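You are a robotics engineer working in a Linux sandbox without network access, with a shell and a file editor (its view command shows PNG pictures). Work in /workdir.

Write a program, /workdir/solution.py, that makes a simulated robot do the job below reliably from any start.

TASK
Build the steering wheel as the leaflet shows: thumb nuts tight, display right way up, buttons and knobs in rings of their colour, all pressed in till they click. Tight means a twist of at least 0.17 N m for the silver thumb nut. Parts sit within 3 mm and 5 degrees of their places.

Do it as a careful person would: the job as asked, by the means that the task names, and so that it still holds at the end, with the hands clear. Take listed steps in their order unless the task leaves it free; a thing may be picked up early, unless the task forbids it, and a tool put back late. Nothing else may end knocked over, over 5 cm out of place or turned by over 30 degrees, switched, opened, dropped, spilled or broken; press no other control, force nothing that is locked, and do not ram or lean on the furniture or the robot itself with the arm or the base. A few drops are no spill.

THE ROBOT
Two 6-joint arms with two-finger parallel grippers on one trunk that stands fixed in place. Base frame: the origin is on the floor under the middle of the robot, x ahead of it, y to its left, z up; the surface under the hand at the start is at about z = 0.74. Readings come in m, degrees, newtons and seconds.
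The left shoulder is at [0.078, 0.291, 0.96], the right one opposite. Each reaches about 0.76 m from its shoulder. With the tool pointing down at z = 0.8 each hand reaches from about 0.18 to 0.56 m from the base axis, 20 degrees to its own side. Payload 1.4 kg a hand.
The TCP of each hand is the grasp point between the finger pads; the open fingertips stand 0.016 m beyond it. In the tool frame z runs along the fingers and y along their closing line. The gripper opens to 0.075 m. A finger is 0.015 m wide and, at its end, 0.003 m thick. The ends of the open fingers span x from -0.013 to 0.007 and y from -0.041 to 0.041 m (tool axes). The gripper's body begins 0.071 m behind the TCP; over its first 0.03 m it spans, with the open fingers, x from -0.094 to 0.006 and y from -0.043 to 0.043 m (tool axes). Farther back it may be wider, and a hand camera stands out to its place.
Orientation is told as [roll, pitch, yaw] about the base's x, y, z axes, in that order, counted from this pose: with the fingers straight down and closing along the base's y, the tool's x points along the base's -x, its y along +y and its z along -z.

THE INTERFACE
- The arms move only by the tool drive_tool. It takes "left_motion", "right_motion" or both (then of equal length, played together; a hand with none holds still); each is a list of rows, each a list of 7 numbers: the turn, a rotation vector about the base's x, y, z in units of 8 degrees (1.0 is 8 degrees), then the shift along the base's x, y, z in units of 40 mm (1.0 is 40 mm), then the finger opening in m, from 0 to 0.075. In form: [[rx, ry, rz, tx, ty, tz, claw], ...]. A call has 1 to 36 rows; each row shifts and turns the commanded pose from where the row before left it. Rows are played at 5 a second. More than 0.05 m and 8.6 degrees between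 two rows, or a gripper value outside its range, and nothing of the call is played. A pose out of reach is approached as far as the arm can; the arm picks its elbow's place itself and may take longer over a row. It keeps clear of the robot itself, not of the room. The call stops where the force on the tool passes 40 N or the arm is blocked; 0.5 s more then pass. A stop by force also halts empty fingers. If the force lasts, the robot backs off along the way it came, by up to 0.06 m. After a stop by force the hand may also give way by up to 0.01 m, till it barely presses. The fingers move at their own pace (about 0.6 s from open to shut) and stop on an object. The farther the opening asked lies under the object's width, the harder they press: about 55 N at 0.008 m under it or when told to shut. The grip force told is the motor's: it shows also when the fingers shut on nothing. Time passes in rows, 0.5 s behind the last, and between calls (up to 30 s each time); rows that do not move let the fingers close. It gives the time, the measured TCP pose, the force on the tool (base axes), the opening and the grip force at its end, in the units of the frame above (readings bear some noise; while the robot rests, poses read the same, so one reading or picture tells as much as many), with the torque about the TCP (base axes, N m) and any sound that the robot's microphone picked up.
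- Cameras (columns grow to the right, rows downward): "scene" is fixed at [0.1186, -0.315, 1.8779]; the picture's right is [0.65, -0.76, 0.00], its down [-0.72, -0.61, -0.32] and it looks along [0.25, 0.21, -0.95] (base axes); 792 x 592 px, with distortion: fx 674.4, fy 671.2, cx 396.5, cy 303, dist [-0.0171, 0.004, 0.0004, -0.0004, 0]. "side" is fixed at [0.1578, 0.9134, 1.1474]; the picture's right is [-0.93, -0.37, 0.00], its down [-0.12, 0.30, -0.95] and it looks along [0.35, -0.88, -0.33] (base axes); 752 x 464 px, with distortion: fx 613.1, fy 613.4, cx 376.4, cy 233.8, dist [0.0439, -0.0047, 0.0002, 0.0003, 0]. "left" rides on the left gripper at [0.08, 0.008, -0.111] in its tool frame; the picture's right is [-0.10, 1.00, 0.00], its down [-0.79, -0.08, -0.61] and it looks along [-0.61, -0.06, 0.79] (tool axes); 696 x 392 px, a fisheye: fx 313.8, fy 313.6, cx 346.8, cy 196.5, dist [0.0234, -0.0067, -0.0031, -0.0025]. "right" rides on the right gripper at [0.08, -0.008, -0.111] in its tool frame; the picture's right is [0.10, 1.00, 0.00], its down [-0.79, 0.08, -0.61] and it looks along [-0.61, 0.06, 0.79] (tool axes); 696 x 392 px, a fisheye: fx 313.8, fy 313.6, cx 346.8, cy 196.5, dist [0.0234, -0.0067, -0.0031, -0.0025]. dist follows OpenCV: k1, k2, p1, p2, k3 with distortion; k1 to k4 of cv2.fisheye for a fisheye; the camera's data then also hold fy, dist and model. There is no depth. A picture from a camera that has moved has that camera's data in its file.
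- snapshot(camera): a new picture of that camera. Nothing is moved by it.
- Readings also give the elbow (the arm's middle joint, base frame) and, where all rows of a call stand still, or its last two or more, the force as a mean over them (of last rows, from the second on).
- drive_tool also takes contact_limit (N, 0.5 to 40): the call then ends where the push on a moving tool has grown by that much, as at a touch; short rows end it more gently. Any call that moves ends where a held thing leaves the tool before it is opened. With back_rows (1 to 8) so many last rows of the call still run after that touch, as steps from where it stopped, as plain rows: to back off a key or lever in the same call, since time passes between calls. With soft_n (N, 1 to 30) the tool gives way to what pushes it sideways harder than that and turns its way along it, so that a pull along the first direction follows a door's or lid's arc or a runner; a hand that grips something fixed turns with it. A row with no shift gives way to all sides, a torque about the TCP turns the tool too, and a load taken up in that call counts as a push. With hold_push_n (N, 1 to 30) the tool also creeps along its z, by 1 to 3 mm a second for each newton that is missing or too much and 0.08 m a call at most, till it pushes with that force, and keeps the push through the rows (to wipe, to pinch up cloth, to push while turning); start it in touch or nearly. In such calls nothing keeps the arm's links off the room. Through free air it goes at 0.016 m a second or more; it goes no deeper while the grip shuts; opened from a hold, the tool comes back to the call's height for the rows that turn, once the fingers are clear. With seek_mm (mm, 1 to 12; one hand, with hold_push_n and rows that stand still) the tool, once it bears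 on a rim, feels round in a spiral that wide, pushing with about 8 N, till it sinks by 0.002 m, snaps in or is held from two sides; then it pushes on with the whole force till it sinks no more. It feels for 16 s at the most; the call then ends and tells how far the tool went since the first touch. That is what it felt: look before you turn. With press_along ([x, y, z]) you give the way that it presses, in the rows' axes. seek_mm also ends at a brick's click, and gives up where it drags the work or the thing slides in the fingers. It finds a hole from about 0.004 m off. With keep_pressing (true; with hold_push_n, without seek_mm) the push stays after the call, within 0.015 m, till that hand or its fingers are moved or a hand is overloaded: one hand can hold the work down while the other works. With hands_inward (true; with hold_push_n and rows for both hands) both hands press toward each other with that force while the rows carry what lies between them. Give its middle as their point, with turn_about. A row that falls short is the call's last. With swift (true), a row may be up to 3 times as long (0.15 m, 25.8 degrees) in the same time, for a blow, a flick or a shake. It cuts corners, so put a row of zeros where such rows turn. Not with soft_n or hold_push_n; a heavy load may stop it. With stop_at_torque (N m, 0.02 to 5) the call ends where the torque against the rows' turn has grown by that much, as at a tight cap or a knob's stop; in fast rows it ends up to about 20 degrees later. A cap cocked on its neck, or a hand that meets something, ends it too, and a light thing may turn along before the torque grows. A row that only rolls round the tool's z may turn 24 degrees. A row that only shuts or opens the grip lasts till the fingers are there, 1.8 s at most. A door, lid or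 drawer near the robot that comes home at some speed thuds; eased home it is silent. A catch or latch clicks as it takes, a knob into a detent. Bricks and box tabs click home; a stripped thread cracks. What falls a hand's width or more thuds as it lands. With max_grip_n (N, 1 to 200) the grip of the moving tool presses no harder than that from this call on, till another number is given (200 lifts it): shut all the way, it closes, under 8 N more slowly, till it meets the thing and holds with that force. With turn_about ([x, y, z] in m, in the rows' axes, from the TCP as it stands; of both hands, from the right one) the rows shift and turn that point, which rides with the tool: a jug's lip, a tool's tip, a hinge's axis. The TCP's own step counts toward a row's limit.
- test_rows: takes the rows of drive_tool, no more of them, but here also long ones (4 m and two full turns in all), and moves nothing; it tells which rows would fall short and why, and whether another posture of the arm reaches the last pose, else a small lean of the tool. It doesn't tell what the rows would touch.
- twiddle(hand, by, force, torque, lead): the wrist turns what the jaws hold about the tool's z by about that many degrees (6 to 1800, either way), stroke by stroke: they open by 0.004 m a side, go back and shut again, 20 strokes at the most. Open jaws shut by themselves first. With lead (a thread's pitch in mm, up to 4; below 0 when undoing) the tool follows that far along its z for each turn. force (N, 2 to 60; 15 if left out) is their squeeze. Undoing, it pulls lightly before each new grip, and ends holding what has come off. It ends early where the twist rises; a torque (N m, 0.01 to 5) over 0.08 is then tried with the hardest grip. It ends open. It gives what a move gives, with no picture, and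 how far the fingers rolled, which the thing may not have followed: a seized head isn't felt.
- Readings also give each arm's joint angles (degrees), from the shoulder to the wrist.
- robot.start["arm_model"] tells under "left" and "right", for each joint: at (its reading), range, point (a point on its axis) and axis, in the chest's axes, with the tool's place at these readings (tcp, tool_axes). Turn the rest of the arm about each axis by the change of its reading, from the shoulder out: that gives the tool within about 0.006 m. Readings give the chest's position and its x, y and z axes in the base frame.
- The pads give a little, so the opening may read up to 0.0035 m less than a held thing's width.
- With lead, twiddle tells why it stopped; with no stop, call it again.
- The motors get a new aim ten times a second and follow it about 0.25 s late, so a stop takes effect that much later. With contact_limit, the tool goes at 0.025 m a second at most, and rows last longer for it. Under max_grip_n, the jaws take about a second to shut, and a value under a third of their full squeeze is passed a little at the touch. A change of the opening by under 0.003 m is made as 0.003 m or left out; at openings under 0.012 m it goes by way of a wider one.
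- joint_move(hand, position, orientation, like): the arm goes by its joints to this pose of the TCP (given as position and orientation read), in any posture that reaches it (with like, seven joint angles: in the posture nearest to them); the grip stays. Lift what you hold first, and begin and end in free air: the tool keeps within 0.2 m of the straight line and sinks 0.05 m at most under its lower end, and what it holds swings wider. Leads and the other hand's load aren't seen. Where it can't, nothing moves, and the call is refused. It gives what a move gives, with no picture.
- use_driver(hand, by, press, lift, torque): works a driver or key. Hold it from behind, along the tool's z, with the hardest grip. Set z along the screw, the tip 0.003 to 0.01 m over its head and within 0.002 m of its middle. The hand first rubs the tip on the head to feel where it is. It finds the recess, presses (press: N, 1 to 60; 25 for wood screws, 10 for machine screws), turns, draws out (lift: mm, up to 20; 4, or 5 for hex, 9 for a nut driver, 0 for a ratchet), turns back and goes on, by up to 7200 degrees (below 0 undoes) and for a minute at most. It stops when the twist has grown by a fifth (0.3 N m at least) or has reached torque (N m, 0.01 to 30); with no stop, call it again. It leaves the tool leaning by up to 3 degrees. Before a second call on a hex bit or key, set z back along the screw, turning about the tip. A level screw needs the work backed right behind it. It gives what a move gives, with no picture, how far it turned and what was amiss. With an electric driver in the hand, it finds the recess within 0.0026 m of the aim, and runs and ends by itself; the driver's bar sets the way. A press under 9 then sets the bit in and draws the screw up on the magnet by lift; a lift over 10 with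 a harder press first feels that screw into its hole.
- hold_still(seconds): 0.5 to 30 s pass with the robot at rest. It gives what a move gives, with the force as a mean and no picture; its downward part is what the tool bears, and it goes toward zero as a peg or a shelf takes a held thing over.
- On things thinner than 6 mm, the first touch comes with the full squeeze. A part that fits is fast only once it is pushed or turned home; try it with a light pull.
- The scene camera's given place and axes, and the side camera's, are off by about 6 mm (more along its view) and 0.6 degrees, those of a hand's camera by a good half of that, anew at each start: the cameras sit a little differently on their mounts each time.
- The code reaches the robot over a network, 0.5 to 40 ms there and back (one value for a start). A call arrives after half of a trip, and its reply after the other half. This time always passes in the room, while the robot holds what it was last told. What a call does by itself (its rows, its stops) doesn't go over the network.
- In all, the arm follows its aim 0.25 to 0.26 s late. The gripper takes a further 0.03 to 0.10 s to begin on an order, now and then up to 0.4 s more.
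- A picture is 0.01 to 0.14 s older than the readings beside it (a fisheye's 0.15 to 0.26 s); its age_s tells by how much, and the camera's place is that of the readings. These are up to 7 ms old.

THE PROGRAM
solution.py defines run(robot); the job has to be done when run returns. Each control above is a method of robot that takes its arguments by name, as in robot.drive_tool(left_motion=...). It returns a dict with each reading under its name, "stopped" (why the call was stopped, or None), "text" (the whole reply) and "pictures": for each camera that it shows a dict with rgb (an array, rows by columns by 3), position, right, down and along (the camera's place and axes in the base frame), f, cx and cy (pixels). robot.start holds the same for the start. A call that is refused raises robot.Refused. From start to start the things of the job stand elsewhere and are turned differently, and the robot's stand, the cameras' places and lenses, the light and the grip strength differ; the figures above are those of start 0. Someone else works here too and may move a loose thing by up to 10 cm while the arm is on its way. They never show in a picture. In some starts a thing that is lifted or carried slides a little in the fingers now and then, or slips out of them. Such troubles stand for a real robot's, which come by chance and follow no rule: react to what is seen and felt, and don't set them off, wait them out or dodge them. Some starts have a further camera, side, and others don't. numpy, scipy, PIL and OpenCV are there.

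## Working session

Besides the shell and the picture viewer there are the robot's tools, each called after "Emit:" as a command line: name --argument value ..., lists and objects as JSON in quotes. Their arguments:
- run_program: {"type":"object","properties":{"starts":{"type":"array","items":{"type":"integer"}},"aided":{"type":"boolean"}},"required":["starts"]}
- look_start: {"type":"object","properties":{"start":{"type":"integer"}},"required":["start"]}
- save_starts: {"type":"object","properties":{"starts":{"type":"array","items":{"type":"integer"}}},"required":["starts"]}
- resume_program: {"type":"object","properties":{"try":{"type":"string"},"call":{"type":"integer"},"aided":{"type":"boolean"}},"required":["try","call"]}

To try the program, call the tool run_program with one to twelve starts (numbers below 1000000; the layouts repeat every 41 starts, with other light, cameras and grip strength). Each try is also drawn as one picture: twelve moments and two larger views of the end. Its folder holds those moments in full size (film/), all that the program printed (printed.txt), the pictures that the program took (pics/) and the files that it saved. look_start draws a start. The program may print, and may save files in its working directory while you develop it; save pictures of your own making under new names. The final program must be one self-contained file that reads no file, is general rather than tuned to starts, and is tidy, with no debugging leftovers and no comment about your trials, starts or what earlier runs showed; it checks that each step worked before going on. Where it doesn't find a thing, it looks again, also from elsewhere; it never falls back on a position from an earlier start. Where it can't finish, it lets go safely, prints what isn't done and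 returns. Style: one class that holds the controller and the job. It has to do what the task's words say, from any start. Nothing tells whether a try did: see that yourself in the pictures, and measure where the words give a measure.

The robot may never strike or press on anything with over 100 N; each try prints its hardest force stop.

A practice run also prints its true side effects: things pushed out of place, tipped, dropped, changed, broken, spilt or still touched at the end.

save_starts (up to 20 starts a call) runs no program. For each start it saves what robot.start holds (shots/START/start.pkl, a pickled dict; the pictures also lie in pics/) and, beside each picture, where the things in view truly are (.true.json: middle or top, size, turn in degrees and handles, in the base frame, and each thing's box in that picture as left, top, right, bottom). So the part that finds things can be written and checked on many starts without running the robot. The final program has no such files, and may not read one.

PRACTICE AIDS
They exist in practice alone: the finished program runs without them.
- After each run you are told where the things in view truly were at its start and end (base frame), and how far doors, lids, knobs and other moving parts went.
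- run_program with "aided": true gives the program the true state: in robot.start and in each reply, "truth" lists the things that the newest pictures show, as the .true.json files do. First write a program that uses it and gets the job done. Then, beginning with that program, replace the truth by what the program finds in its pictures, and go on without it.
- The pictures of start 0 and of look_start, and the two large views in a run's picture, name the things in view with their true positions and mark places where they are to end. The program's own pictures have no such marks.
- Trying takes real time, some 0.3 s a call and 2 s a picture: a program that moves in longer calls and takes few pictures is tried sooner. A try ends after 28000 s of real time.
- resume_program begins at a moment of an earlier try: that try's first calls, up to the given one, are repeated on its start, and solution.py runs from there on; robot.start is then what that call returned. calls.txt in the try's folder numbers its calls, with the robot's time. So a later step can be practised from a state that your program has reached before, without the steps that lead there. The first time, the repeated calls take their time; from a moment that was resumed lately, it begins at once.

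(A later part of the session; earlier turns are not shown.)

```bash
cd /workdir; wc -l src/*.py; cat src/p8_job.py
```

```text
    82 src/p1_geom.py
    87 src/p2_prims.py
   179 src/p3_vision.py
   176 src/p4_arm.py
   404 src/p5_parts.py
   216 src/p6_find.py
   479 src/p7_core.py
   359 src/p8_job.py
   500 src/p9_steps.py
  2482 total

    # ------------------------------------------------------------ moving

    def angles_for(self, hand, T):
        """The joint readings for a true pose; rather than stretch the elbow straight, the tool leans a little."""
        outward = spin("z", heading(T[:3, 3] - shoulder_of(hand)))
        leans = pose(carry(T, PAD)) @ outward @ spin("y", -np.arange(0, 12, 0.2)) @ outward.T @ pose(-carry(T, PAD))
        angles = self.read_angles(hand, leans @ T)
        return angles[np.argmax(np.minimum(angles[:, 2], LOWEST_ANGLES[2] + 0.02))]

    def told_for(self, hand, T):
        return arm_pose(hand, self.angles_for(hand, T))[0]

    def drive(self, hand, path, trust=0.0, **options):
        """Plays a row for each of these read poses. Trust says how far the reading at the end tells where the arm rests."""
        steps = np.array([step_between(A, B) for A, B in zip([self.aim[hand], *path], path)])
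        rows = np.column_stack([np.degrees(steps[:, 3:]) / 8, steps[:, :3] / 0.04, np.full(len(path), self.opening[hand])])
        self.parked.discard(hand)
        for first in range(0, len(rows), 36):
            self.take_reading(self.robot.drive_tool(**{hand + "_motion": rows[first:first + 36].tolist()}, **options))
            if self.reading["stopped"] or any("out of reach" in key for key in self.reading):
                trust = 1.0
                break
        self.aim[hand] = nudge(path[-1], trust * step_between(path[-1], told_tool(self.reading, hand)))
        if self.held and self.held["hand"] == hand and self.reading[hand + "_grip_width"] < 0.55 * self.held["width"]:
            name = self.held["part"]["name"]
            self.let_go(self.where(name))
            self.known.discard(name)
            self.lost.add(name)
            raise Trouble(f"the {name} slipped out of the fingers")
        if self.reading[hand + "_joint angles"][3] < STRAIGHT_ELBOW:
            self.bend_elbow(hand)
            raise Trouble("the elbow was pushed straight")
        return self.reading

    def bend_elbow(self, hand):
        """Lifts a stretched arm and bends it by way of its joints, for rows cannot take it through that posture."""
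        T = told_tool(self.reading, hand)
        position = T[:3, 3] - 0.06 * unit((T[:3, 3] - shoulder_of(hand)) * (1, 1, 0)) + 0.06 * UP
        orientation = Rotation.from_matrix((T @ TOOL_DOWN)[:3, :3]).as_euler("xyz", degrees=True)
        self.take_reading(self.robot.joint_move(hand=hand, position=position.tolist(), orientation=orientation.tolist(),
                                                like=list(self.robot.start[hand + "_joint angles"])))
        self.aim[hand] = told_tool(self.reading, hand)

    def glide(self, hand, T, pace=0.12, trust=0.7, **options):
        """Goes straight to a true pose; pace is the share of a full row that each row may take."""
        step = step_between(self.aim[hand], self.told_for(hand, T))
        path = [nudge(self.aim[hand], share * step) for share in eased(row_length(step) / pace)]
        return self.drive(hand, path + path[-1:], trust, **options)

    def sink(self, hand, T, pace=0.12):
        """Glides down to a true pose, but no farther than to a firm touch."""
        return self.glide(hand, T, pace, contact_limit=15)

    def obstacles(self, but=()):
        boxes = list(self.blocks)
        for name in sorted(self.known - set(but)):
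            if self.carrier[name] is None:
                boxes += boxes_of(self.things[name]["shape"], self.where(name))
        return boxes

    def spikes(self):
        return carry(self.where("jig"), self.things["jig"]["spikes"]) if "jig" in self.known else np.zeros((1, 3))

    def gap_to_robot(self, hand, poses, points):
        """How far these points on the tool stay off the robot, truly and as its readings have it."""
        told = arm_pose(hand, self.read_angles(hand, poses))[0]
        return np.minimum(clearance(poses, points, ROBOT_BOXES, 0.03), clearance(told, points, ROBOT_BOXES, 0.03))

    def travel(self, hand, T):
        """Goes to a true pose by way of the joints, rising and swinging out as far as it takes to clear everything."""
        points = np.concatenate(gripper_points(self.opening[hand]))
        if self.held and self.held["hand"] == hand:
            part = self.held["part"]
            points = np.concatenate([points, carry(self.value[part["name"]], corners_of(part["shape"])[::3])])
        boxes, ends = self.obstacles(), np.array([self.tool(hand), T])
        best, floor = None, ends[:, 2, 3].min()
        for height, bulge in itertools.product(np.arange(floor, max(floor + 0.01, 1.02), 0.02), (0.0, 0.06)):
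            raised = [self.angles_for(hand, lifted(end, height)) for end in ends]
            halfway = self.true_arm(hand, np.mean(raised, 0))[0]
            halfway[:2, 3] += bulge * unit(halfway[:3, 3] - shoulder_of(hand))[:2]
            corners = np.array([self.angles[hand], raised[0], self.read_angles(hand, halfway), raised[1], self.angles_for(hand, T)])
            corners[1:] = np.clip(corners[1:], LOWEST_ANGLES + 0.02, HIGHEST_ANGLES - 0.02)
            legs = [np.linspace(a, b, int(np.degrees(abs(b - a)).max() / 3) + 2)[1:] for a, b in zip(corners, corners[1:])]
            crossing = self.true_arm(hand, np.concatenate([corners[1:2], *legs[1:3]]))[0]
            gap = min(clearance(crossing, points, boxes).min(), lowest(crossing, points).min() - TABLE,
                      gap_to_spikes(crossing, self.opening[hand], self.spikes()).min(),
                      self.gap_to_robot(hand, crossing, points).min() * 3)
            if best is None or gap > best[0] + 1 * MM:
                best = gap, legs
            if gap > 0.025:
                break
        way = [self.aim[hand], *arm_pose(hand, np.concatenate(best[1]))[0]]
        steps = [step_between(A, B) for A, B in zip(way, way[1:])]
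        ends = np.cumsum([row_length(step) for step in steps])
        places = np.interp(eased(ends[-1] / 0.9) * ends[-1], np.r_[0, ends], np.arange(len(way)))
        path = [nudge(way[index], (place - index) * steps[index])
                for place, index in zip(places, np.minimum(places.astype(int), len(steps) - 1))]
        if self.drive(hand, path + path[-1:], 0.4)["stopped"]:
            raise Trouble("the arm was stopped on its way")

    def grasp(self, hand, opening):
        self.opening[hand] = min(opening, WIDE_OPEN)
        return self.drive(hand, [self.aim[hand]])[hand + "_grip_width"]

    def park(self, hand):
        if hand not in self.parked:
            self.travel(hand, tool_pose((0.17, 0.56 * side_of(hand), 0.97), 70 * side_of(hand), 8))
            self.parked.add(hand)

    def rise(self, hand, height, pace=0.4):
        self.glide(hand, shift(z=height) @ self.tool(hand), pace)

    def withdraw(self, hand):
        """Draws the fingers clear of what they were at; beside the robot's shelf they go on to above it."""
        self.glide(hand, pose(0.04 * way_out(self.tool(hand))) @ self.tool(hand), 0.4)
        x, _, z = self.tool(hand)[:3, 3]
        if x < SHELF_FRONT + 0.08 and z < SHELF_TOP:
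            self.glide(hand, lifted(self.tool(hand), SHELF_TOP + 0.02), 0.4)

    def push(self, hand, force, rows=6, **options):
        """Presses straight down with this force."""
        return self.drive(hand, [self.aim[hand]] * rows, 1.0, hold_push_n=force, press_along=[0, 0, -1], **options)

    def touch_down(self, hand, distance):
        """Comes to rest gently on what lies about this far below."""
        floor, rows = self.tool(hand)[2, 3] - distance - 0.012, int(distance / 0.003) + 4
        for _ in range(10):
            height = self.tool(hand)[2, 3]
            self.push(hand, 3, rows)
            rows = 6
            if not floor < self.tool(hand)[2, 3] < height - 1.5 * MM:
                return

    def press(self, hand, name, most):
        """Presses straight down on a part from a touch, ever harder until it clicks or up to this force, and eases off.
        The wrist is soft, so each joint is aimed beyond its place by as much as it gives under that force."""
        angles = arm_angles(hand, self.aim[hand])
        give = -GIVE * joint_effects(arm_pose(hand, angles)[1], carry(self.aim[hand], PAD))[2]
        for force in range(6, most + 1, 6):
            self.drive(hand, arm_pose(hand, angles + np.outer((force - 3, force, force), give))[0])
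            if name in self.clicked or self.reading["stopped"]:
                break
        step = step_between(self.aim[hand], arm_pose(hand, angles + min(force, 7) * give)[0])
        self.drive(hand, [nudge(self.aim[hand], share * step) for share in eased(row_length(step) / 0.3)], 1.0)

    # ------------------------------------------------------------ planning

    def ease(self, hand, poses, openings, boxes, rise=0.035):
        """How easily the hand takes each of these poses and rises from it: 1 with room to spare, below 0 not at all."""
        room = np.minimum(*(joint_room(self.read_angles(hand, shift(z=z) @ poses)) for z in (0.0, rise)))
        result = np.minimum(room / 16, 1.0)
        sizes = np.round(np.broadcast_to(openings, len(poses)) / 0.003)
        for size in np.unique(sizes[result > 0]):
            chosen = (result > 0) & (sizes == size)
            tools, (tips, shanks, body) = poses[chosen], gripper_points(size * 0.003)
            finger_gap = np.minimum.reduce([clearance(shift(z=3 * MM) @ tools, tips, boxes, 0.005), lowest(tools, tips) - TABLE + 3 * MM,
                                            clearance(tools, shanks, boxes, 0.005), lowest(tools, shanks) - TABLE + 1 * MM])
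            body_gap = np.minimum.reduce([clearance(tools, body, boxes, 0.016), lowest(tools, body) - TABLE,
                                          gap_to_spikes(tools, size * 0.003, self.spikes()) - 3 * MM,
                                          self.gap_to_robot(hand, tools, np.concatenate([tips, shanks, body])) - 4 * MM])
            result[chosen] = np.minimum.reduce([result[chosen], finger_gap / 0.004, body_gap / 0.015])
        return result

    def is_blind(self, hand, poses):
        """Whether the hand's camera does not see these poses of the tool from a little over them."""
        return is_behind_shelf((poses @ self.value[hand + " camera"])[..., :3, 3] + 0.022 * UP, poses[..., :3, 3])

    def costs(self, hand, places, ways, boxes, spare=SPARE, least=0.1, rise=0.035):
        """What it costs to hold a part at each place in each of these ways, with the fingers open by spare more."""
        poses = (places[:, None] @ ways["poses"]).reshape(-1, 4, 4)
        ease = self.ease(hand, poses, opening_for(poses, np.tile(ways["widths"], len(places)), spare), boxes, rise)
        cost = 1.5 * (1 - ease) ** 2 + 0.06 * abs(arm_angles(hand, poses)[:, 5]) + np.where(ease > least, 0.0, np.inf)
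        cost += 0.5 * self.is_blind(hand, poses)
        return cost.reshape(len(places), len(ways["poses"]))

    def taking_costs(self, hand, part, places, ways, boxes):
        """The same for a part's own holds, which are made for a part that stands about level or for a round one that lies."""
        suits = np.where(ways["lying"], lies(part, places)[:, None], places[:, 2:3, 2] > (0.97 if "core" in part else 0.8))
        return np.where(suits, self.costs(hand, places, ways, boxes) + ways["fault"], np.inf)

    def seats(self, part):
        return self.seat_of(part) @ spin("z", part["turns"])

    def seating_costs(self, hand, part, ways, boxes, least=SEATING_EASE):
        """What it costs to seat a part in each of its turns and each of these ways; a nearly stretched arm presses badly."""
        seats, raised = self.seats(part), {**ways, "poses": shift(z=overhang(ways)) @ ways["poses"]}
        engages = (ways["poses"][:, 2, 2] < -0.22) & (overhang(ways) < part["depth"] - 1.5 * MM)
        costs = self.costs(hand, seats, raised, boxes, 0.008, least, min(part["depth"] + 0.007, 0.035))
        elbows = np.degrees(self.read_angles(hand, seats[:, None] @ ways["poses"])[..., 2])
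        return np.where(engages, costs + 0.2 * np.clip((-36 - elbows) / 10, 0, 1), np.inf)

    def assembly(self, part):
        """Boxes around all that is built before a part's turn."""
        earlier = self.parts[:[item["name"] for item in self.parts].index(part["name"])]
        return [box for item in earlier if item["kind"] != part["kind"] or item["kind"] == "plate"
                for box in boxes_of(item["shape"], self.seat_of(item))]

    def free_places(self, part):
        """Poses on bare bench, among the other things and in reach, in which a part may be laid down.
        One that is too far over to be stood up is tipped so far that it falls the right way."""
        points, corners = GRID[::6, ::6].reshape(-1, 3), corners_of(part["shape"])
        size = np.linalg.norm(corners[:, :2], axis=1).max()
        boxes = self.obstacles([part["name"]]) + self.assembly(self.parts[-1]) + ROBOT_BOXES
        room = cv2.distanceTransform(self.bare.astype(np.uint8), cv2.DIST_L2, 5)[::6, ::6].ravel() * GRID_STEP
        room = np.minimum(room, clearance(pose(points), np.zeros((1, 3)), boxes, 0.2))
        reach = np.min([abs(np.linalg.norm((points - shoulder_of(hand))[:, :2], axis=1) - 0.33) for hand in HANDS], axis=0)
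        merit = np.where((room > 0.022 + 0.3 * size) & (reach < 0.25), np.minimum(room - size, 0.045) - reach / 10, -np.inf)
        rests = [part["rests"][index] for index in part["lay"]]
        uprightness = self.resting(part)[2, 2]
        if is_round(part) and uprightness < -0.5:
            rests.append(shift(z=2 * MM) @ rests[-1] @ spin("y", 13))
        elif is_long(part) and uprightness < 0.6:
            tipped = spin("x", np.array([52, -52, 90, -90])) if uprightness > -0.5 else spin("y", np.array([62, -62, 73, -73, 180]))
            rests += list(shift(z=6 * MM - lowest(tipped, corners)) @ tipped)
        rests = [spin("z", yaw) @ rest for rest in rests
                 for yaw in ((0,) if is_round(part) and not lies(part, rest) else range(0, 360, 20))]
        places = []
        while len(places) < 24 * len(rests) and merit.max() > -np.inf:
            point = points[merit.argmax()]
            places += [pose(point) @ rest for rest in rests]
            merit[np.linalg.norm(points - point, axis=1) < 0.055] = -np.inf
        places = np.array(places).reshape(-1, 4, 4)
        return places[clearance(places, np.concatenate([corners, corners / 2]), boxes) > 0.014]

    def stopovers(self, part, boxes):
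        """Free places for a part, and what it costs to bring it from each to its seat, with one more stop at most."""
        places, ways, tables = self.free_places(part), part["holds"], []
        for hand in HANDS:
            seating, useful = self.seating_costs(hand, part, ways, boxes).min(0), ways["lying"].copy()
            for cost in (seating + ways["fault"], ways["fault"] + 0.3 * self.random.random(len(seating))):
                useful[np.argsort(cost)[:40]] = True
            tables.append((self.taking_costs(hand, part, places, some(ways, useful), boxes), seating[useful]))
        taking, seating = (np.concatenate(column, -1) for column in zip(*tables))
        onward = (taking + (taking + seating).min(1, keepdims=True)).min(0, initial=np.inf) + DETOUR
        return places, (taking + np.minimum(seating, onward)).min(1) + DETOUR

    def plan(self, part, aside, favourite=None):
        """The hand and the hold to take a part with, for its seat or for a place from which it is easier to; None if there is none."""
        T, now = self.resting(part), self.obstacles([part["name"]])
        later, options = now + self.assembly(part) * aside, []

        def offer(hand, ways, costs, straight):
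            costs = costs + 0.3 * (favourite == other(hand))
            for failed_hand, failed in self.failed_holds[part["name"]]:
                costs += 0.8 * (failed_hand == hand) * (np.linalg.norm((T @ ways["poses"] - failed) * (1, 1, 1, 30), axis=(1, 2)) < 0.7)
            if len(costs):
                options.append({**some(ways, costs.argmin()), "hand": hand, "cost": costs.min(), "straight": straight})

        def cheapest():
            return min(options, key=lambda option: option["cost"], default={"cost": np.inf})

        taking = {hand: self.taking_costs(hand, part, T[None], part["holds"], now)[0] for hand in HANDS}
        for hand in HANDS * (not aside):
            offer(hand, part["holds"], taking[hand] + self.seating_costs(hand, part, part["holds"], now).min(0), True)
        if cheapest()["cost"] > DETOUR + 0.4 and min(costs.min() for costs in taking.values()) < np.inf:
            places, remaining = self.stopovers(part, later)
            for hand in HANDS:
                best = np.argsort(taking[hand])[:min(60, np.isfinite(taking[hand]).sum())]
                laying = self.costs(hand, places, some(part["holds"], best), later) + remaining[:, None]
                offer(hand, some(part["holds"], best), taking[hand][best] + laying.min(0, initial=np.inf), False)
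        if cheapest()["cost"] > 2.2 and "core" in part:
            ways = rough_holds(part, T, top_under(T[:3, 3], self.tops(part))[0])
            for hand in HANDS:
                offer(hand, ways, self.costs(hand, T[None], ways, now)[0] + ways["fault"] + 2.0, False)
        return cheapest() if cheapest()["cost"] < np.inf else None

    def plan_load(self, aside):
        """Where to take the held part: a free place, or None for its seat. One that cannot be laid down makes do with less room."""
        hand, part = self.held["hand"], self.held["part"]
        way, boxes, least = self.load_way(), self.obstacles() + self.assembly(part) * aside, SEATING_EASE if part["lay"] else 0.05
        straight = self.seating_costs(hand, part, way, boxes, least).min() if self.held["square"] and not aside else np.inf
        if straight < 1.0:
            return None
        places, remaining = self.stopovers(part, boxes)
        laying = self.costs(hand, places, way, boxes)[:, 0] + np.minimum(remaining, 9.0 - 4 * places[:, 2, 2])
        falls = is_long(part) * (places[:, 2, 2] < 0.9)
        laying += 20 * falls * (0.05 - clearance(places, corners_of(part["shape"]), boxes))
        for tried in self.tried_places[part["name"]]:
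            laying += 0.5 * (np.linalg.norm((places - tried) * (1, 1, 1, 10), axis=(1, 2)) < 0.7)
        if min(straight, laying.min(initial=np.inf)) == np.inf:
            raise Trouble(f"the {part['name']} is held askew")
        return None if straight < laying.min(initial=np.inf) else places[laying.argmin()]

    def plan_drag(self, part):
        """The hand, its first pose and its way for dragging a part, and where that part will end as it trails behind.
        The taller the part, the nearer its middle the fingers must bear, or it tips; a plate on its edge is meant to."""
        T, boxes, corners = self.resting(part), self.obstacles([part["name"]]), corners_of(part["shape"])
        top, long = np.r_[self.centre(part)[:2], carry(T, corners)[:, 2].max()], is_long(part)
        rim, drags, options = np.zeros((1, 3)), [], []
        if "top" in part and T[2, 2] > 0.9:
            outline, height, _ = part["top"]
            rim = (carry(T, halo(outline, height, -8)) - top) * (1, 1, 0)
            rim *= (30 - height) * MM / max(abs(rim).max(), 0.03)
        for angle, length, share in itertools.product(range(0, 360, 15), (0.03, 0.05, 0.07), (1, -1 if long else 0.4)):
            move = carry(spin("z", angle), (length, 0, 0))
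            lead = share * (unit(T[:3, 0] * (1, 1, 0)) * 0.028 if long else rim[np.argmax(rim @ move)])
            tail, path = top - lead, []
            for spot in np.linspace(top + lead, top + lead + move, 8):
                tail = spot - unit(spot - tail) * 2 * np.linalg.norm(lead)
                path.append(pose(spot) @ spin("z", long * (heading(spot - tail) - heading(lead))) @ pose(-top - lead) @ T)
            gaps = clearance(np.array(path), corners, boxes, 0.004)
            if gaps.min() >= gaps[0] and unit(lead) @ unit(move) > -0.4:
                for hand in HANDS:
                    out = (path[-1][:3, 3] - shoulder_of(hand)) * (1, 1, 0)
                    effort = abs(np.linalg.norm(out) - 0.35) + 0.07 * long * abs(unit(out) @ path[-1][:3, 1])
                    effort -= 0.3 * (part["kind"] == "plate") * abs(unit(move) @ T[:3, 2])
                    drags.append((effort + 0.01 * self.random.random(), hand, top + lead, move, path[-1]))
        for effort, hand, spot, move, end in sorted(drags, key=lambda drag: drag[0])[:24]:
            cost, start = self.plan_stroke(hand, spot, move, boxes)
            options.append((cost + 30 * effort, hand, start, move, end))
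        best = min(options, key=lambda option: option[0], default=[np.inf])
        if best[0] == np.inf:
            raise Trouble(f"no hand reaches the {part['name']}")
        return best[1:]

    def plan_stroke(self, hand, spot, move, boxes):
        """What it costs to move the shut fingertips this way from a spot, and the tool's pose there."""
        leans = touching(tool_pose((0, 0, 0), *combinations(range(0, 360, 15), range(-20, 51, 10), range(-70, 71, 10))))
        way = {"poses": leans, "widths": np.zeros(len(leans))}
        costs = self.costs(hand, pose(np.linspace(spot, spot + move, 3)), way, boxes, 0.0).max(0) + leans[:, 2, 2]
        return costs.min(), pose(spot) @ leans[costs.argmin()]

    def plan_draw(self, part):
        """For a long part that stands far off on a board: that board, and the hand, its first pose and its way for drawing both nearer.
        The fingers hook over the part's far edge, as nearly behind the board's middle as they can."""
        hand = self.nearer_hand(part)
        outward = (self.centre(part) - shoulder_of(hand)) * (1, 1, 0)
        board = next((board for board in self.boards() if part["name"] in self.riders(board)), None)
        if board is None or not is_long(part) or np.linalg.norm(outward) < 0.61:
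            return None
        T, around = self.where(board["name"]), self.obstacles([board["name"], *self.riders(board)])
        length = LONGEST_DRAW - np.linalg.norm(T[:3, 3] - self.drawn.get(board["name"], T[:3, 3]))
        moves, (outline, height, _) = spin("z", heading(outward) + np.array([0, 20, -20]))[:, :3, 0] * -length, board["top"]
        moves = moves[clearance(pose(moves) @ T, halo(outline, height / 2, 0), around) > 2 * MM]
        frame = pose(T[:3, 3]) @ spin("z", heading(outward))
        x, y, z = carry(inverse(frame) @ self.where(part["name"]), skin_of(part)).T
        lane = np.clip(0.0, *np.percentile(y, (22, 78)))
        spot = carry(frame, (x[abs(y - lane) < 4 * MM].max() + 0.01, lane, z.max()))
        for move in moves if length > 0.012 else ():
            cost, start = self.plan_stroke(hand, spot, move, self.obstacles([part["name"]]))
            if cost < np.inf:
                return board, hand, start, move
        return None

    def load_way(self):
        return one_way(inverse(self.value[self.held["part"]["name"]]), self.held["width"])

    def is_hemmed_in(self, part):
        """Whether what is built before a part's turn would cover it or make it hard to take."""
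        gone = [item["name"] for item in self.parts if item["kind"] != part["kind"] or item["kind"] == "plate"] + [part["name"]]
        now, built, T = self.obstacles(gone), self.assembly(part), self.resting(part)
        rough = rough_holds(part, T, top_under(T[:3, 3], self.tops(part))[0]) if "core" in part else some(part["holds"], [])

        def easiest(boxes):
            return min(np.r_[self.taking_costs(hand, part, T[None], part["holds"], boxes)[0],
                             self.costs(hand, T[None], rough, boxes)[0] + rough["fault"] + DETOUR].min() for hand in HANDS)

        return clearance(T[None], corners_of(part["shape"]), built)[0] < 0.002 or easiest(now + built) >= max(easiest(now) + 0.3, 1.0)
```

```bash
cd /workdir; sed -n 1,330p src/p9_steps.py
```

```text
    # ------------------------------------------------------------ taking and laying down

    def locate(self, part, aside):
        """Looks closely at a part with the hand that is to take it, and gives the plan for that."""
        if part["name"] not in self.known:
            twins = [item for item in self.parts if item["kind"] == part["kind"] in ("nut", "grip") and item["name"] not in self.seated]
            self.lost |= {item["name"] for item in twins}
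            self.search(twins or [part])
        if part["name"] not in self.known:
            raise Trouble(f"the {part['name']} is nowhere to be seen")
        way, looked = self.plan(part, aside), []
        hand = way["hand"] if way else self.nearer_hand(part)
        while hand not in looked:
            looked.append(hand)
            self.take_turn(hand)
            self.inspect(hand, part)
            way = self.plan(part, aside, hand)
            hand = way["hand"] if way else hand
        self.take_turn(hand)
        return way

    def approach(self, hand, name, hold, opening):
        """Brings the tool to just over a pose on a thing, looking at that thing on the way down."""
        def above(height):
            T = self.resting(self.things[name]) @ hold
            return pose(height * way_out(T)) @ T

        self.grasp(hand, opening)
        self.travel(hand, above(0.045))
        for height in (0.022, 0.011):
            if not self.see(hand, name) and not self.is_blind(hand, above(0.0)):
                raise Trouble(f"the {name} does not show under the fingers")
            self.sink(hand, above(height), 0.15)
        return above

    def hover(self, hand, T, point):
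        """Creeps up to a true pose until this point on the tool is over its place, and gives the step that is left there."""
        for _ in range(4):
            self.sink(hand, T, 0.05)
            miss = step_between(self.tool(hand) @ pose(point), T @ pose(point))
            if np.linalg.norm(miss[:2]) < 1 * MM:
                break
        return miss

    def draw_out(self, hand, part):
        """Moves a part that has just been taken out from under the work or the robot's shelf."""
        T = self.where(part["name"])
        higher = [name for name in self.seated if self.where(name)[2, 3] > T[2, 3] + 5 * MM]
        boxes = self.obstacles(self.known - set(higher))[len(self.blocks):] + ROBOT_BOXES
        angles, lengths = combinations(range(0, 360, 30), np.arange(0, 0.06, 0.005))
        moves = pose(spin("z", angles)[:, :3, 0] * lengths[:, None])
        gaps = clearance(moves @ T, corners_of(part["shape"]), boxes, 0.012)
        best = np.argmax(gaps - lengths / 10)
        if lengths[best] > 0:
            self.rise(hand, 0.009, 0.2)
            self.glide(hand, moves[best] @ self.tool(hand), 0.2)

    def pick(self, part, way):
        """Takes a part in the planned way, lifts it and sees how it sits in the fingers."""
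        name, hand, hold = part["name"], way["hand"], self.resting(part) @ way["poses"]
        opening = float(opening_for(hold, way["widths"]))
        self.failed_holds[name].append((hand, hold))
        above = self.approach(hand, name, way["poses"], opening)
        self.sink(hand, above(0.0))
        if self.tool(hand)[2, 3] > above(0.007)[2, 3]:
            raise Trouble(f"the fingers met something beside the {name}")
        source, width = self.resting(part), self.grasp(hand, 0.0)
        in_hand = inverse(self.tool(hand)) @ source
        least = 2 * part["core"][2] if is_long(part) else part["holds"]["widths"].min()
        if not 0.8 * least - 1 * MM < width < 1.1 * way["widths"] + 3 * MM:
            self.grasp(hand, opening)
            if width < 3 * MM:
                self.false_places.append(self.centre(part))
            raise Trouble(f"the fingers did not shut on the {name}")
        self.believe(name, in_hand, spread_of(1.5, 1.5, 1.5, 2, 3, 2), hand)
        self.overturned -= {name} - self.misfits
        self.misfits.discard(name)
        self.held = {"hand": hand, "part": part, "width": width, "source": source, "taken at": self.tool(hand), "square": False}
        if source[2, 3] > TABLE + 0.018 and source[2, 2] > 0.995 and "blocks" in part:
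            self.blocks.append(box_around(carry(source, at_height(part["blocks"], 0) * MM), heading(source[:3, 0])))
        self.draw_out(hand, part)
        self.rise(hand, 0.035, 0.3)
        self.held["width"] = self.reading[hand + "_grip_width"]
        view, square = self.snap(hand), squared(part, in_hand, self.held["width"])
        if square is not None:
            to_beat = -1.0 if alike(part, in_hand, square) else self.measure(view, name)["merit"] - 0.1
            self.believe(name, square, spread_of(1.5, 1.0, 1.5, 1.5, 3, 1.5), hand)
            self.held["square"] = self.measure(view, name)["merit"] > to_beat
        if not self.held["square"]:
            self.believe(name, in_hand, spread_of(1.5, 1.5, 1.5, 3, 3, 3), hand)
        seen = self.observe(view, name, SLIDE if self.held["square"] else spread_of(3, 3, 3, 12, 12, 12))
        if not seen or name in self.lost and source[2, 3] > TABLE + 0.015 and self.measure(view, name)["merit"] < 0.75:
            self.held["square"] = False
        self.failed_holds[name].pop()
        self.clicked.discard(name)

    def bear_on(self, part, hand, start, depth):
        """Brings the shut fingers to this pose over a part, and lets them down on it."""
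        on_it = inverse(self.resting(part)) @ start
        self.take_turn(hand)
        above = self.approach(hand, part["name"], on_it, 0.0)
        self.hover(hand, shift(z=5 * MM) @ above(0.0), PAD)
        self.touch_down(hand, depth)

    def drag(self, part):
        """Draws a part that no hand can take into easier reach, with the shut fingers on its top."""
        hand, start, move, end = self.plan_drag(part)
        self.bear_on(part, hand, start, 0.005)
        self.glide(hand, pose(1.15 * move) @ self.tool(hand), 0.1, 1.0, hold_push_n=5, press_along=[0, 0, -1])
        self.withdraw(hand)
        self.believe(part["name"], end, spread_of(20, 20, 3, 5, 5, 20))

    def draw(self, part, board, hand, start, move):
        """Draws a board a little nearer by a part that stands in it; the second stroke makes up for the arm's give."""
        self.drawn.setdefault(board["name"], self.where(board["name"])[:3, 3])
        self.bear_on(part, hand, start, 0.012)
        x, y, _ = self.tool(hand)[:3, 3] + move
        for _ in range(2):
            T = self.tool(hand)
            self.glide(hand, pose((x, y, T[2, 3]), T[:3, :3]), 0.1, 1.0, hold_push_n=4, press_along=[0, 0, -1])
        self.rise(hand, 0.03, 0.2)
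        self.take_along([board["name"], *self.riders(board)], pose(move))
        self.loosen(board["name"], spread_of(8, 8, 0, 0, 0, 4))

    def load_at(self, T, height=0.0):
        """The tool's pose that puts the held part this high over the pose T."""
        return shift(z=height) @ T @ inverse(self.value[self.held["part"]["name"]])

    def let_go(self, T):
        """The held part is at T from now on."""
        self.believe(self.held["part"]["name"], T, spread_of(3, 3, 3, 3, 3, 5), anchor=self.held["hand"] + " fingers")
        self.held = None

    def release(self, T):
        hand, width = self.held["hand"], self.held["width"]
        self.let_go(T)
        self.grasp(hand, width + 0.011)
        self.withdraw(hand)

    def lay_down(self, place):
        """Sets the held part down at this pose, by feel."""
        hand, name = self.held["hand"], self.held["part"]["name"]
        self.tried_places[name].append(place)
        self.travel(hand, self.load_at(place, 0.03))
        self.observe(self.snap(hand), name, SLIDE)
        self.sink(hand, self.load_at(place, 0.012))
        self.touch_down(hand, 0.012)
        if self.where(name)[2, 3] > place[2, 3] + 0.01:
            self.blocks.append(box_around(carry(place, corners_of(self.things[name]["shape"]))))
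            raise Trouble(f"something is in the way under the {name}")
        self.release(place)

    # ------------------------------------------------------------ seating

    def see_base(self, view):
        return self.observe(view, self.base(), spread_of(0.6, 0.6, 0.3, 0.2, 0.2, 0.5)) > 0

    def look_at_work(self, hand):
        """Measures the held part and the work in one view, and tells whether the work showed."""
        view, name = self.snap(hand), self.held["part"]["name"]
        self.loosen(name, spread_of(0.2, 0.1, 0.2, 0.2, 0.4, 0.2))
        self.held["merit"] = self.observe(view, name, SLIDE)
        return self.see_base(view)

    def height_over_seat(self):
        """How high the held part is over its seat, as read and as seen; the arm may be bent by a load, so nothing is learnt."""
        hand, part = self.held["hand"], self.held["part"]
        value, spread = dict(self.value), self.spread.copy()
        read = step_between(self.seat_of(part), self.where(part["name"]))
        self.loosen(hand + " play", np.eye(6) * PLAY ** 2)
        self.look_at_work(hand)
        seen = step_between(self.seat_of(part), self.where(part["name"]))
        self.value, self.spread = value, spread
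        return (read[2] + seen[2]) / 2 if np.linalg.norm(seen[:2]) < 8 * MM else np.inf

    def insert(self):
        """Brings the held part over its seat, lets it find its way in, and tries to press it home."""
        hand, part = self.held["hand"], self.held["part"]
        name, depth, plate = part["name"], part["depth"], part["kind"] == "plate"
        proud = 0.0 if plate else max(part["proud"], overhang(self.load_way())[0])
        twist = spin("z", part["turns"][self.seating_costs(hand, part, self.load_way(), self.obstacles()).argmin()])

        def above(height):
            """A leaning tool slides forward when it touches, so it aims a little short."""
            T = self.load_at(self.seat_of(part) @ twist, depth + height)
            return shift(*-4 * MM * T[:2, 2] * np.linalg.norm(T[:2, 2])) @ T

        def is_in(share):
            return name in self.clicked or self.height_over_seat() < proud + share * (depth - proud)

        def goes_in(share):
            if not is_in(share):
                return False
            if part["kind"] not in CLICKING or name in self.clicked:
                return True
            self.press(hand, name, 30)
            return is_in(0.35)

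        top = max(0.04, self.seat_of(part)[2, 3] + 0.085 - (above(0.0) @ self.value[hand + " camera"])[2, 3])
        self.travel(hand, above(top))
        self.brought.add(name)
        self.unseated[name], merits = 0, []
        for width in (5, 7, 9, 9):
            seen = self.look_at_work(hand)
            merits.append(self.held["merit"])
            faded = not plate and merits[-1] < merits[0] - 0.3
            if faded or self.seating_costs(hand, part, self.load_way(), self.obstacles(), -0.4).min() == np.inf:
                raise Trouble(f"the {name} has turned in the fingers")
            for height in (top / 2, 0.009):
                self.sink(hand, above(height), 0.15)
                seen |= self.look_at_work(hand)
            if not seen:
                self.distrust(hand)
                raise Trouble(f"the seat of the {name} does not show")
            aside = shift(*self.random.normal(0, 1.3 * MM, 2) * (plate and width > 5))
            miss = self.hover(hand, aside @ above(0.004), self.value[name][:3, 3])
            if np.linalg.norm(miss[:2]) < 4 * MM and np.linalg.norm(miss[3:]) < math.radians(9):
                self.touch_down(hand, depth - proud + 0.004)
                if goes_in(0.35):
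                    return
                self.push(hand, 8, 2, seek_mm=width)
                if goes_in(0.4 if plate else 0.55):
                    return
                self.push(hand, 2)
            self.rise(hand, max(above(0.7 * top)[2, 3] - self.tool(hand)[2, 3], 0.005), 0.15)
        raise Trouble(f"the {name} does not go in")

    def seat(self):
        """Seats the held part and lets it go; one that is still to be pressed has to show at its seat from two sides."""
        hand, part = self.held["hand"], self.held["part"]
        self.insert()
        self.push(hand, 2)
        self.release(self.where(part["name"]))
        self.confirm(hand, part, 1 + (part["kind"] in CLICKING and part["name"] not in self.clicked))

    def seen_at_seat(self, hand, part):
        """How far a part is seen from its seat, in the room's axes; None where it does not show there."""
        view = self.snap(hand)
        self.see_base(view)
        view["camera"], seat = self.where(hand + " camera"), self.seat_of(part)
        screens, doubt = self.screens(view, part["name"]), spread_of(0.6, 0.6, 4, 1.5, 1.5, 1)
        fits = [fit_shape(view, part["shape"], seat, doubt, screens, 6, shift(z=z) @ seat) for z in np.arange(0, 0.013, 0.003)]
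        fits = [fit for fit in fits if fit["share"] > part["shows"] and fit["count"] > 15 and fit["pose"][2, 3] > seat[2, 3] - 4.5 * MM]
        return step_between(seat, max(fits, key=lambda fit: fit["share"])["pose"]) if fits else None

    def confirm(self, hand, part, views=1):
        """Counts a part as seated if so many views show it down at its seat, from where the hand is or from elsewhere.
        Gives its height there."""
        name = part["name"]
        self.seated.pop(name, None)
        self.known.add(name)
        self.believe(name, self.seat_of(part), spread_of(0.5, 0.5, 0.3, 0.15, 0.15, 1), anchor=self.base())
        for yaw in (None, 50, -50):
            if yaw is not None:
                self.look_at(hand, self.seat_of(part)[:3, 3], yaw, 20, 0.17 + np.linalg.norm(corners_of(part["shape"]), axis=1).max())
            off = self.seen_at_seat(hand, part)
            views -= off is not None and off[2] < part["proud"] + 3 * MM
            if not views:
                self.seated[name] = off[2]
                return off[2]
        self.unseated[name] += 1
        raise Trouble(f"the {name} does not sit at its seat")

    def reject(self, part):
        """A part sits wrongly at its seat, and has to come off again."""
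        del self.seated[part["name"]]
        self.misfits.add(part["name"])
        self.unseated[part["name"]] += 1

    def press_home(self, part):
        """Presses on a seated part with the shut fingers until it clicks, and gives the hand that did.
        Leaning fingers slide forward as they press, so they begin short of its middle."""
        _, half_width, height = corners_of(part["shape"]).max(0)
        point = self.seat_of(part)[:3, 3] + height * UP
        leans = touching(tool_pose((0, 0, 0), *combinations(ANY_TURN, range(-12, 51, 6))))
        ahead = leans[:, :3, 2] * (1, 1, 0)
        leans = pose(-0.9 * half_width * ahead * np.linalg.norm(ahead, axis=1, keepdims=True)) @ leans
        way = {"poses": leans, "widths": np.zeros(len(leans))}
        costs = {hand: self.costs(hand, pose([point + 4 * MM * UP]), way, self.obstacles(), 0.0)[0] + 3 * leans[:, 2, 2]
                 + 0.2 * (hand in self.parked) for hand in HANDS}
        hand = min(HANDS, key=lambda hand: costs[hand].min())
        if costs[hand].min() == np.inf:
            raise Trouble(f"no hand can press the {part['name']}")
        on_base = inverse(self.where(self.base())) @ pose(point) @ leans[costs[hand].argmin()]
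        self.take_turn(hand)
        self.approach(hand, self.base(), on_base, 0.0)
        self.touch_down(hand, 0.011)
        if part["name"] not in self.clicked:
            self.press(hand, part["name"], 54)
        self.rise(hand, 0.045)
        return hand

    # ------------------------------------------------------------ tightening

    def plan_strokes(self, part):
        """The hand, its hold on a nut that is on its stud, and the yaw about which it can turn that nut and by how much."""
        boxes, options = self.obstacles([part["name"]]), []
        for hand, hold in itertools.product(HANDS, holds([((0, 0), 0, 22, 0)], [5.5], range(2, 57, 4))["poses"]):
            place = pose(self.seat_of(part)[:3, 3])
            yaws = heading(place[:3, 3] - shoulder_of(hand)) + np.arange(-115, 116, 5)
            free = self.ease(hand, place @ spin("z", yaws) @ hold, 0.036, boxes) > 0.4
            for good, run in itertools.groupby(zip(yaws, free), lambda pair: pair[1]):
                span = [yaw for yaw, _ in run]
                merit = min(span[-1] - span[0], 180) + 200 * -hold[2, 2] - 30 * (hand in self.parked)
                if good and span[-1] - span[0] >= 20:
                    options.append((merit, hand, hold, np.mean(span), min(span[-1] - span[0], 180) / 2))
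        if not options:
            raise Trouble(f"no hand can turn the {part['name']}")
        return max(options, key=lambda option: option[0])[1:]

    def tighten(self, part):
        """Runs a nut down stroke by stroke, and tightens it until it holds well over the twist that is asked."""
        name, to_go = part["name"], self.seated[part["name"]] / MM * 360
        if to_go < 2 * 360 and name not in self.efforts:
            self.reject(part)
            self.overturned.add(name)
            raise Trouble(f"the {name} went on upside down")
        hand, hold, middle, most = self.plan_strokes(part)
        rate = 14 * min(1.0, 0.1 / (0.06 + 0.22 * np.linalg.norm(hold[:2, 2])))
        squeeze, yaw, turned, tight = 0.018, middle, 0.0, False

        def at(angle):
            return pose(self.seat_of(part)[:3, 3]) @ spin("z", angle) @ hold

        def swing(start, end, opening, wait, pace=rate, trust=0.0, **options):
            """Turns the hand about the nut. Open fingers go a little higher, clear of the clamp plate;
            shut ones bear down on a nut that has not caught."""
            self.opening[hand] = opening
            shares = np.r_[np.zeros(wait), eased(abs(end - start) / pace), [1.0, 1.0] * (trust > 0)]
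```

```bash
cd /workdir; sed -n 330,500p src/p9_steps.py
```

```text
            shares = np.r_[np.zeros(wait), eased(abs(end - start) / pace), [1.0, 1.0] * (trust > 0)]
            lifts = np.where(np.arange(len(shares)) < len(shares) - 2, 4 * MM * (trust > 0), 0.0)
            lifts -= 3 * MM * np.minimum(2 * shares, 1.0) * (opening < 0.03 and turned < 200)
            path = [self.told_for(hand, shift(z=lift) @ at(start + share * (end - start))) for share, lift in zip(shares, lifts)]
            self.drive(hand, path, trust, swift=True, **options)
            return (start + end) / 2 + wrap(heading(self.tool(hand)[:3, 1]) - heading(at((start + end) / 2)[:3, 1]))

        def twists(opening, enough=np.inf):
            """The greatest twist at the wrist after any of some short steps."""
            steps, found = middle + np.linspace(1, -1, 5) * min(20, most), []
            swing(yaw, steps[0], 0.036, 2, trust=0.4)
            for start, end in zip(steps, steps[1:]):
                reached = swing(start, end, opening, 3 * (not found), 5)
                found.append(self.reading[hand + "_torque"][2])
                if found[-1] > enough or (enough < np.inf and not holds_the_nut()):
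                    break
            return reached, max(found)

        def holds_the_nut():
            return self.reading[hand + "_grip_width"] > 0.0193 and self.reading[hand + "_gripper_force"] > 5

        self.take_turn(hand)
        self.approach(hand, self.base(), inverse(self.where(self.base())) @ at(yaw), 0.036)
        self.sink(hand, at(yaw))
        yaw, idle = twists(0.036)
        near_end = name in self.efforts
        self.efforts.append(name)
        while turned < to_go + 4.5 * 360:
            if near_end:
                yaw, twist = twists(squeeze - 3.5 * MM, idle + 0.3)
                tight = twist > idle + 0.3 and holds_the_nut()
                if tight or not holds_the_nut():
                    break
            half = most if turned > 80 else min(most, 25)
            swing(yaw, middle + half, 0.036, 2, trust=0.4)
            yaw = swing(middle + half, middle - half, squeeze, 2, stop_at_torque=0.24)
            turned += max(middle + half - yaw, 20)
            if self.reading[hand + "_grip_width"] < squeeze + 0.5 * MM and not holds_the_nut():
                break
            squeeze += np.clip((self.reading[hand + "_gripper_force"] - 24) * 0.07 * MM, -0.5 * MM, 0.5 * MM)
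            near_end = self.reading["stopped"] or self.reading[hand + "_torque"][2] > idle + 0.2 or turned > min(to_go, 6.3 * 360)
        self.grasp(hand, 0.036)
        self.rise(hand, 0.04)
        if self.confirm(hand, part) > 3 * MM or not tight:
            raise Trouble(f"the {name} is not tight")

    # ------------------------------------------------------------ the job

    def recover(self):
        """Gets the hands clear, and lays down what they hold: at a free place, or else where it was taken."""
        for hand in HANDS:
            if hand not in self.parked:
                self.withdraw(hand)
        if self.held:
            try:
                place = self.plan_load(True)
            except Trouble:
                place = self.held["source"]
                if self.costs(self.held["hand"], place[None], self.load_way(), [], 0.0, -0.3).min() == np.inf:
                    place = self.held["taken at"] @ self.value[self.held["part"]["name"]]
            self.lay_down(place)

    def set_down(self):
        """Sets the held part down on whatever is under it."""
        for _ in range(2):
            self.touch_down(self.held["hand"], 0.08)
        self.release(self.where(self.held["part"]["name"]))

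    def attempt(self, action, *arguments):
        """Tells whether an action went without trouble."""
        try:
            action(*arguments)
        except (Trouble, self.robot.Refused) as trouble:
            print(f"Trouble: {trouble}.")
            return False
        return True

    def advance(self, part, aside):
        """Moves a part on by one step: within reach, to a better place, or to its seat and fast."""
        name = part["name"]
        if name not in self.seated:
            aside = aside or name in self.misfits
            way = self.locate(part, aside)
            drawing = self.plan_draw(part) if way is None or way["cost"] > 4.0 else None
            if np.linalg.norm(self.where(name)[:3, 3] - self.seat_of(part)[:3, 3]) < part["proud"] + 3 * MM and not aside:
                self.confirm(min(HANDS, key=lambda hand: hand in self.parked), part)
            elif drawing:
                return self.draw(part, *drawing)
            elif way is None:
                return self.drag(part)
            else:
                self.pick(part, way)
                place = self.plan_load(aside)
                if place is not None:
                    return self.lay_down(place)
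                self.seat()
        if part["kind"] == "nut":
            self.tighten(part)
        elif part["kind"] in CLICKING and name not in self.clicked:
            self.confirm(self.press_home(part), part)
            self.efforts.append(name)
            if name not in self.clicked:
                if self.efforts.count(name) % 3 == 0:
                    self.reject(part)
                raise Trouble(f"the {name} did not click")
        self.done.append(name)

    def work_on(self, part, aside=False):
        """Advances a part and tells whether that went well; if not, gets ready for another try."""
        went_well = self.attempt(self.advance, part, aside)
        if not went_well and not any(self.attempt(self.recover) for _ in range(3)) and self.held:
            self.set_down()
        return went_well

    def survey(self):
        self.search(self.fixtures + self.parts)
        if "jig" not in self.known:
            raise Trouble("the jig is nowhere to be seen")
        corners = np.concatenate([carry(self.where(name), corners_of(self.things[name]["shape"])) for name in self.known])
        among = np.zeros(self.bare.shape, np.uint8)
        cv2.fillConvexPoly(among, cv2.convexHull(((corners - GRID[0, 0])[:, :2] / GRID_STEP).astype(np.int32)), 1)
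        self.bare &= among > 0

    def fit(self, parts):
        """Fits the parts of one step, in any order; one that gives trouble waits for the others."""
        waiting = [part for part in parts if part["name"] not in self.done]
        while waiting:
            part = waiting.pop(0)
            name, went_well = part["name"], self.work_on(part)
            self.patience[name] -= 1 if went_well else 2
            if name not in self.done and self.patience[name] > 0:
                waiting.insert(0 if went_well else len(waiting), part)
            elif name not in self.done and part["kind"] == "plate":
                raise Trouble(f"the {name} could not be fitted")
            elif name not in self.done and name not in self.seated:
                self.known.discard(name)

    def check_over(self):
        """Looks at the pressed parts once more; one that has come loose or is not at its seat is not done."""
        for part in self.parts:
            if part["kind"] in CLICKING and part["name"] in self.done:
                hand = min(HANDS, key=lambda hand: hand in self.parked)
                if not (part["name"] in self.clicked and self.attempt(self.confirm, hand, part)):
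                    self.done.remove(part["name"])

    def build(self):
        self.survey()
        for part in self.parts:
            for _ in range(4):
                if part["name"] not in self.known or "blocks" in part or not self.is_hemmed_in(part):
                    break
                self.work_on(part, aside=True)
        for _, step in itertools.groupby(self.parts, lambda part: part["name"] if part["kind"] == "plate" else part["kind"]):
            self.fit(step)
        self.check_over()
        self.patience = {name: max(left, 6) for name, left in self.patience.items()}
        self.fit(self.parts)

    def run(self):
        self.attempt(self.build)
        if self.held:
            self.attempt(self.set_down)
        for hand in HANDS:
            if not self.attempt(self.park, hand):
                self.attempt(self.rise, hand, 0.1)
        missing = [part["name"] for part in self.parts if part["name"] not in self.done]
        print("Not done: " + ", ".join(missing) + "." if missing else "The steering wheel is built.")


def run(robot):
    WheelBuilder(robot).run()
```

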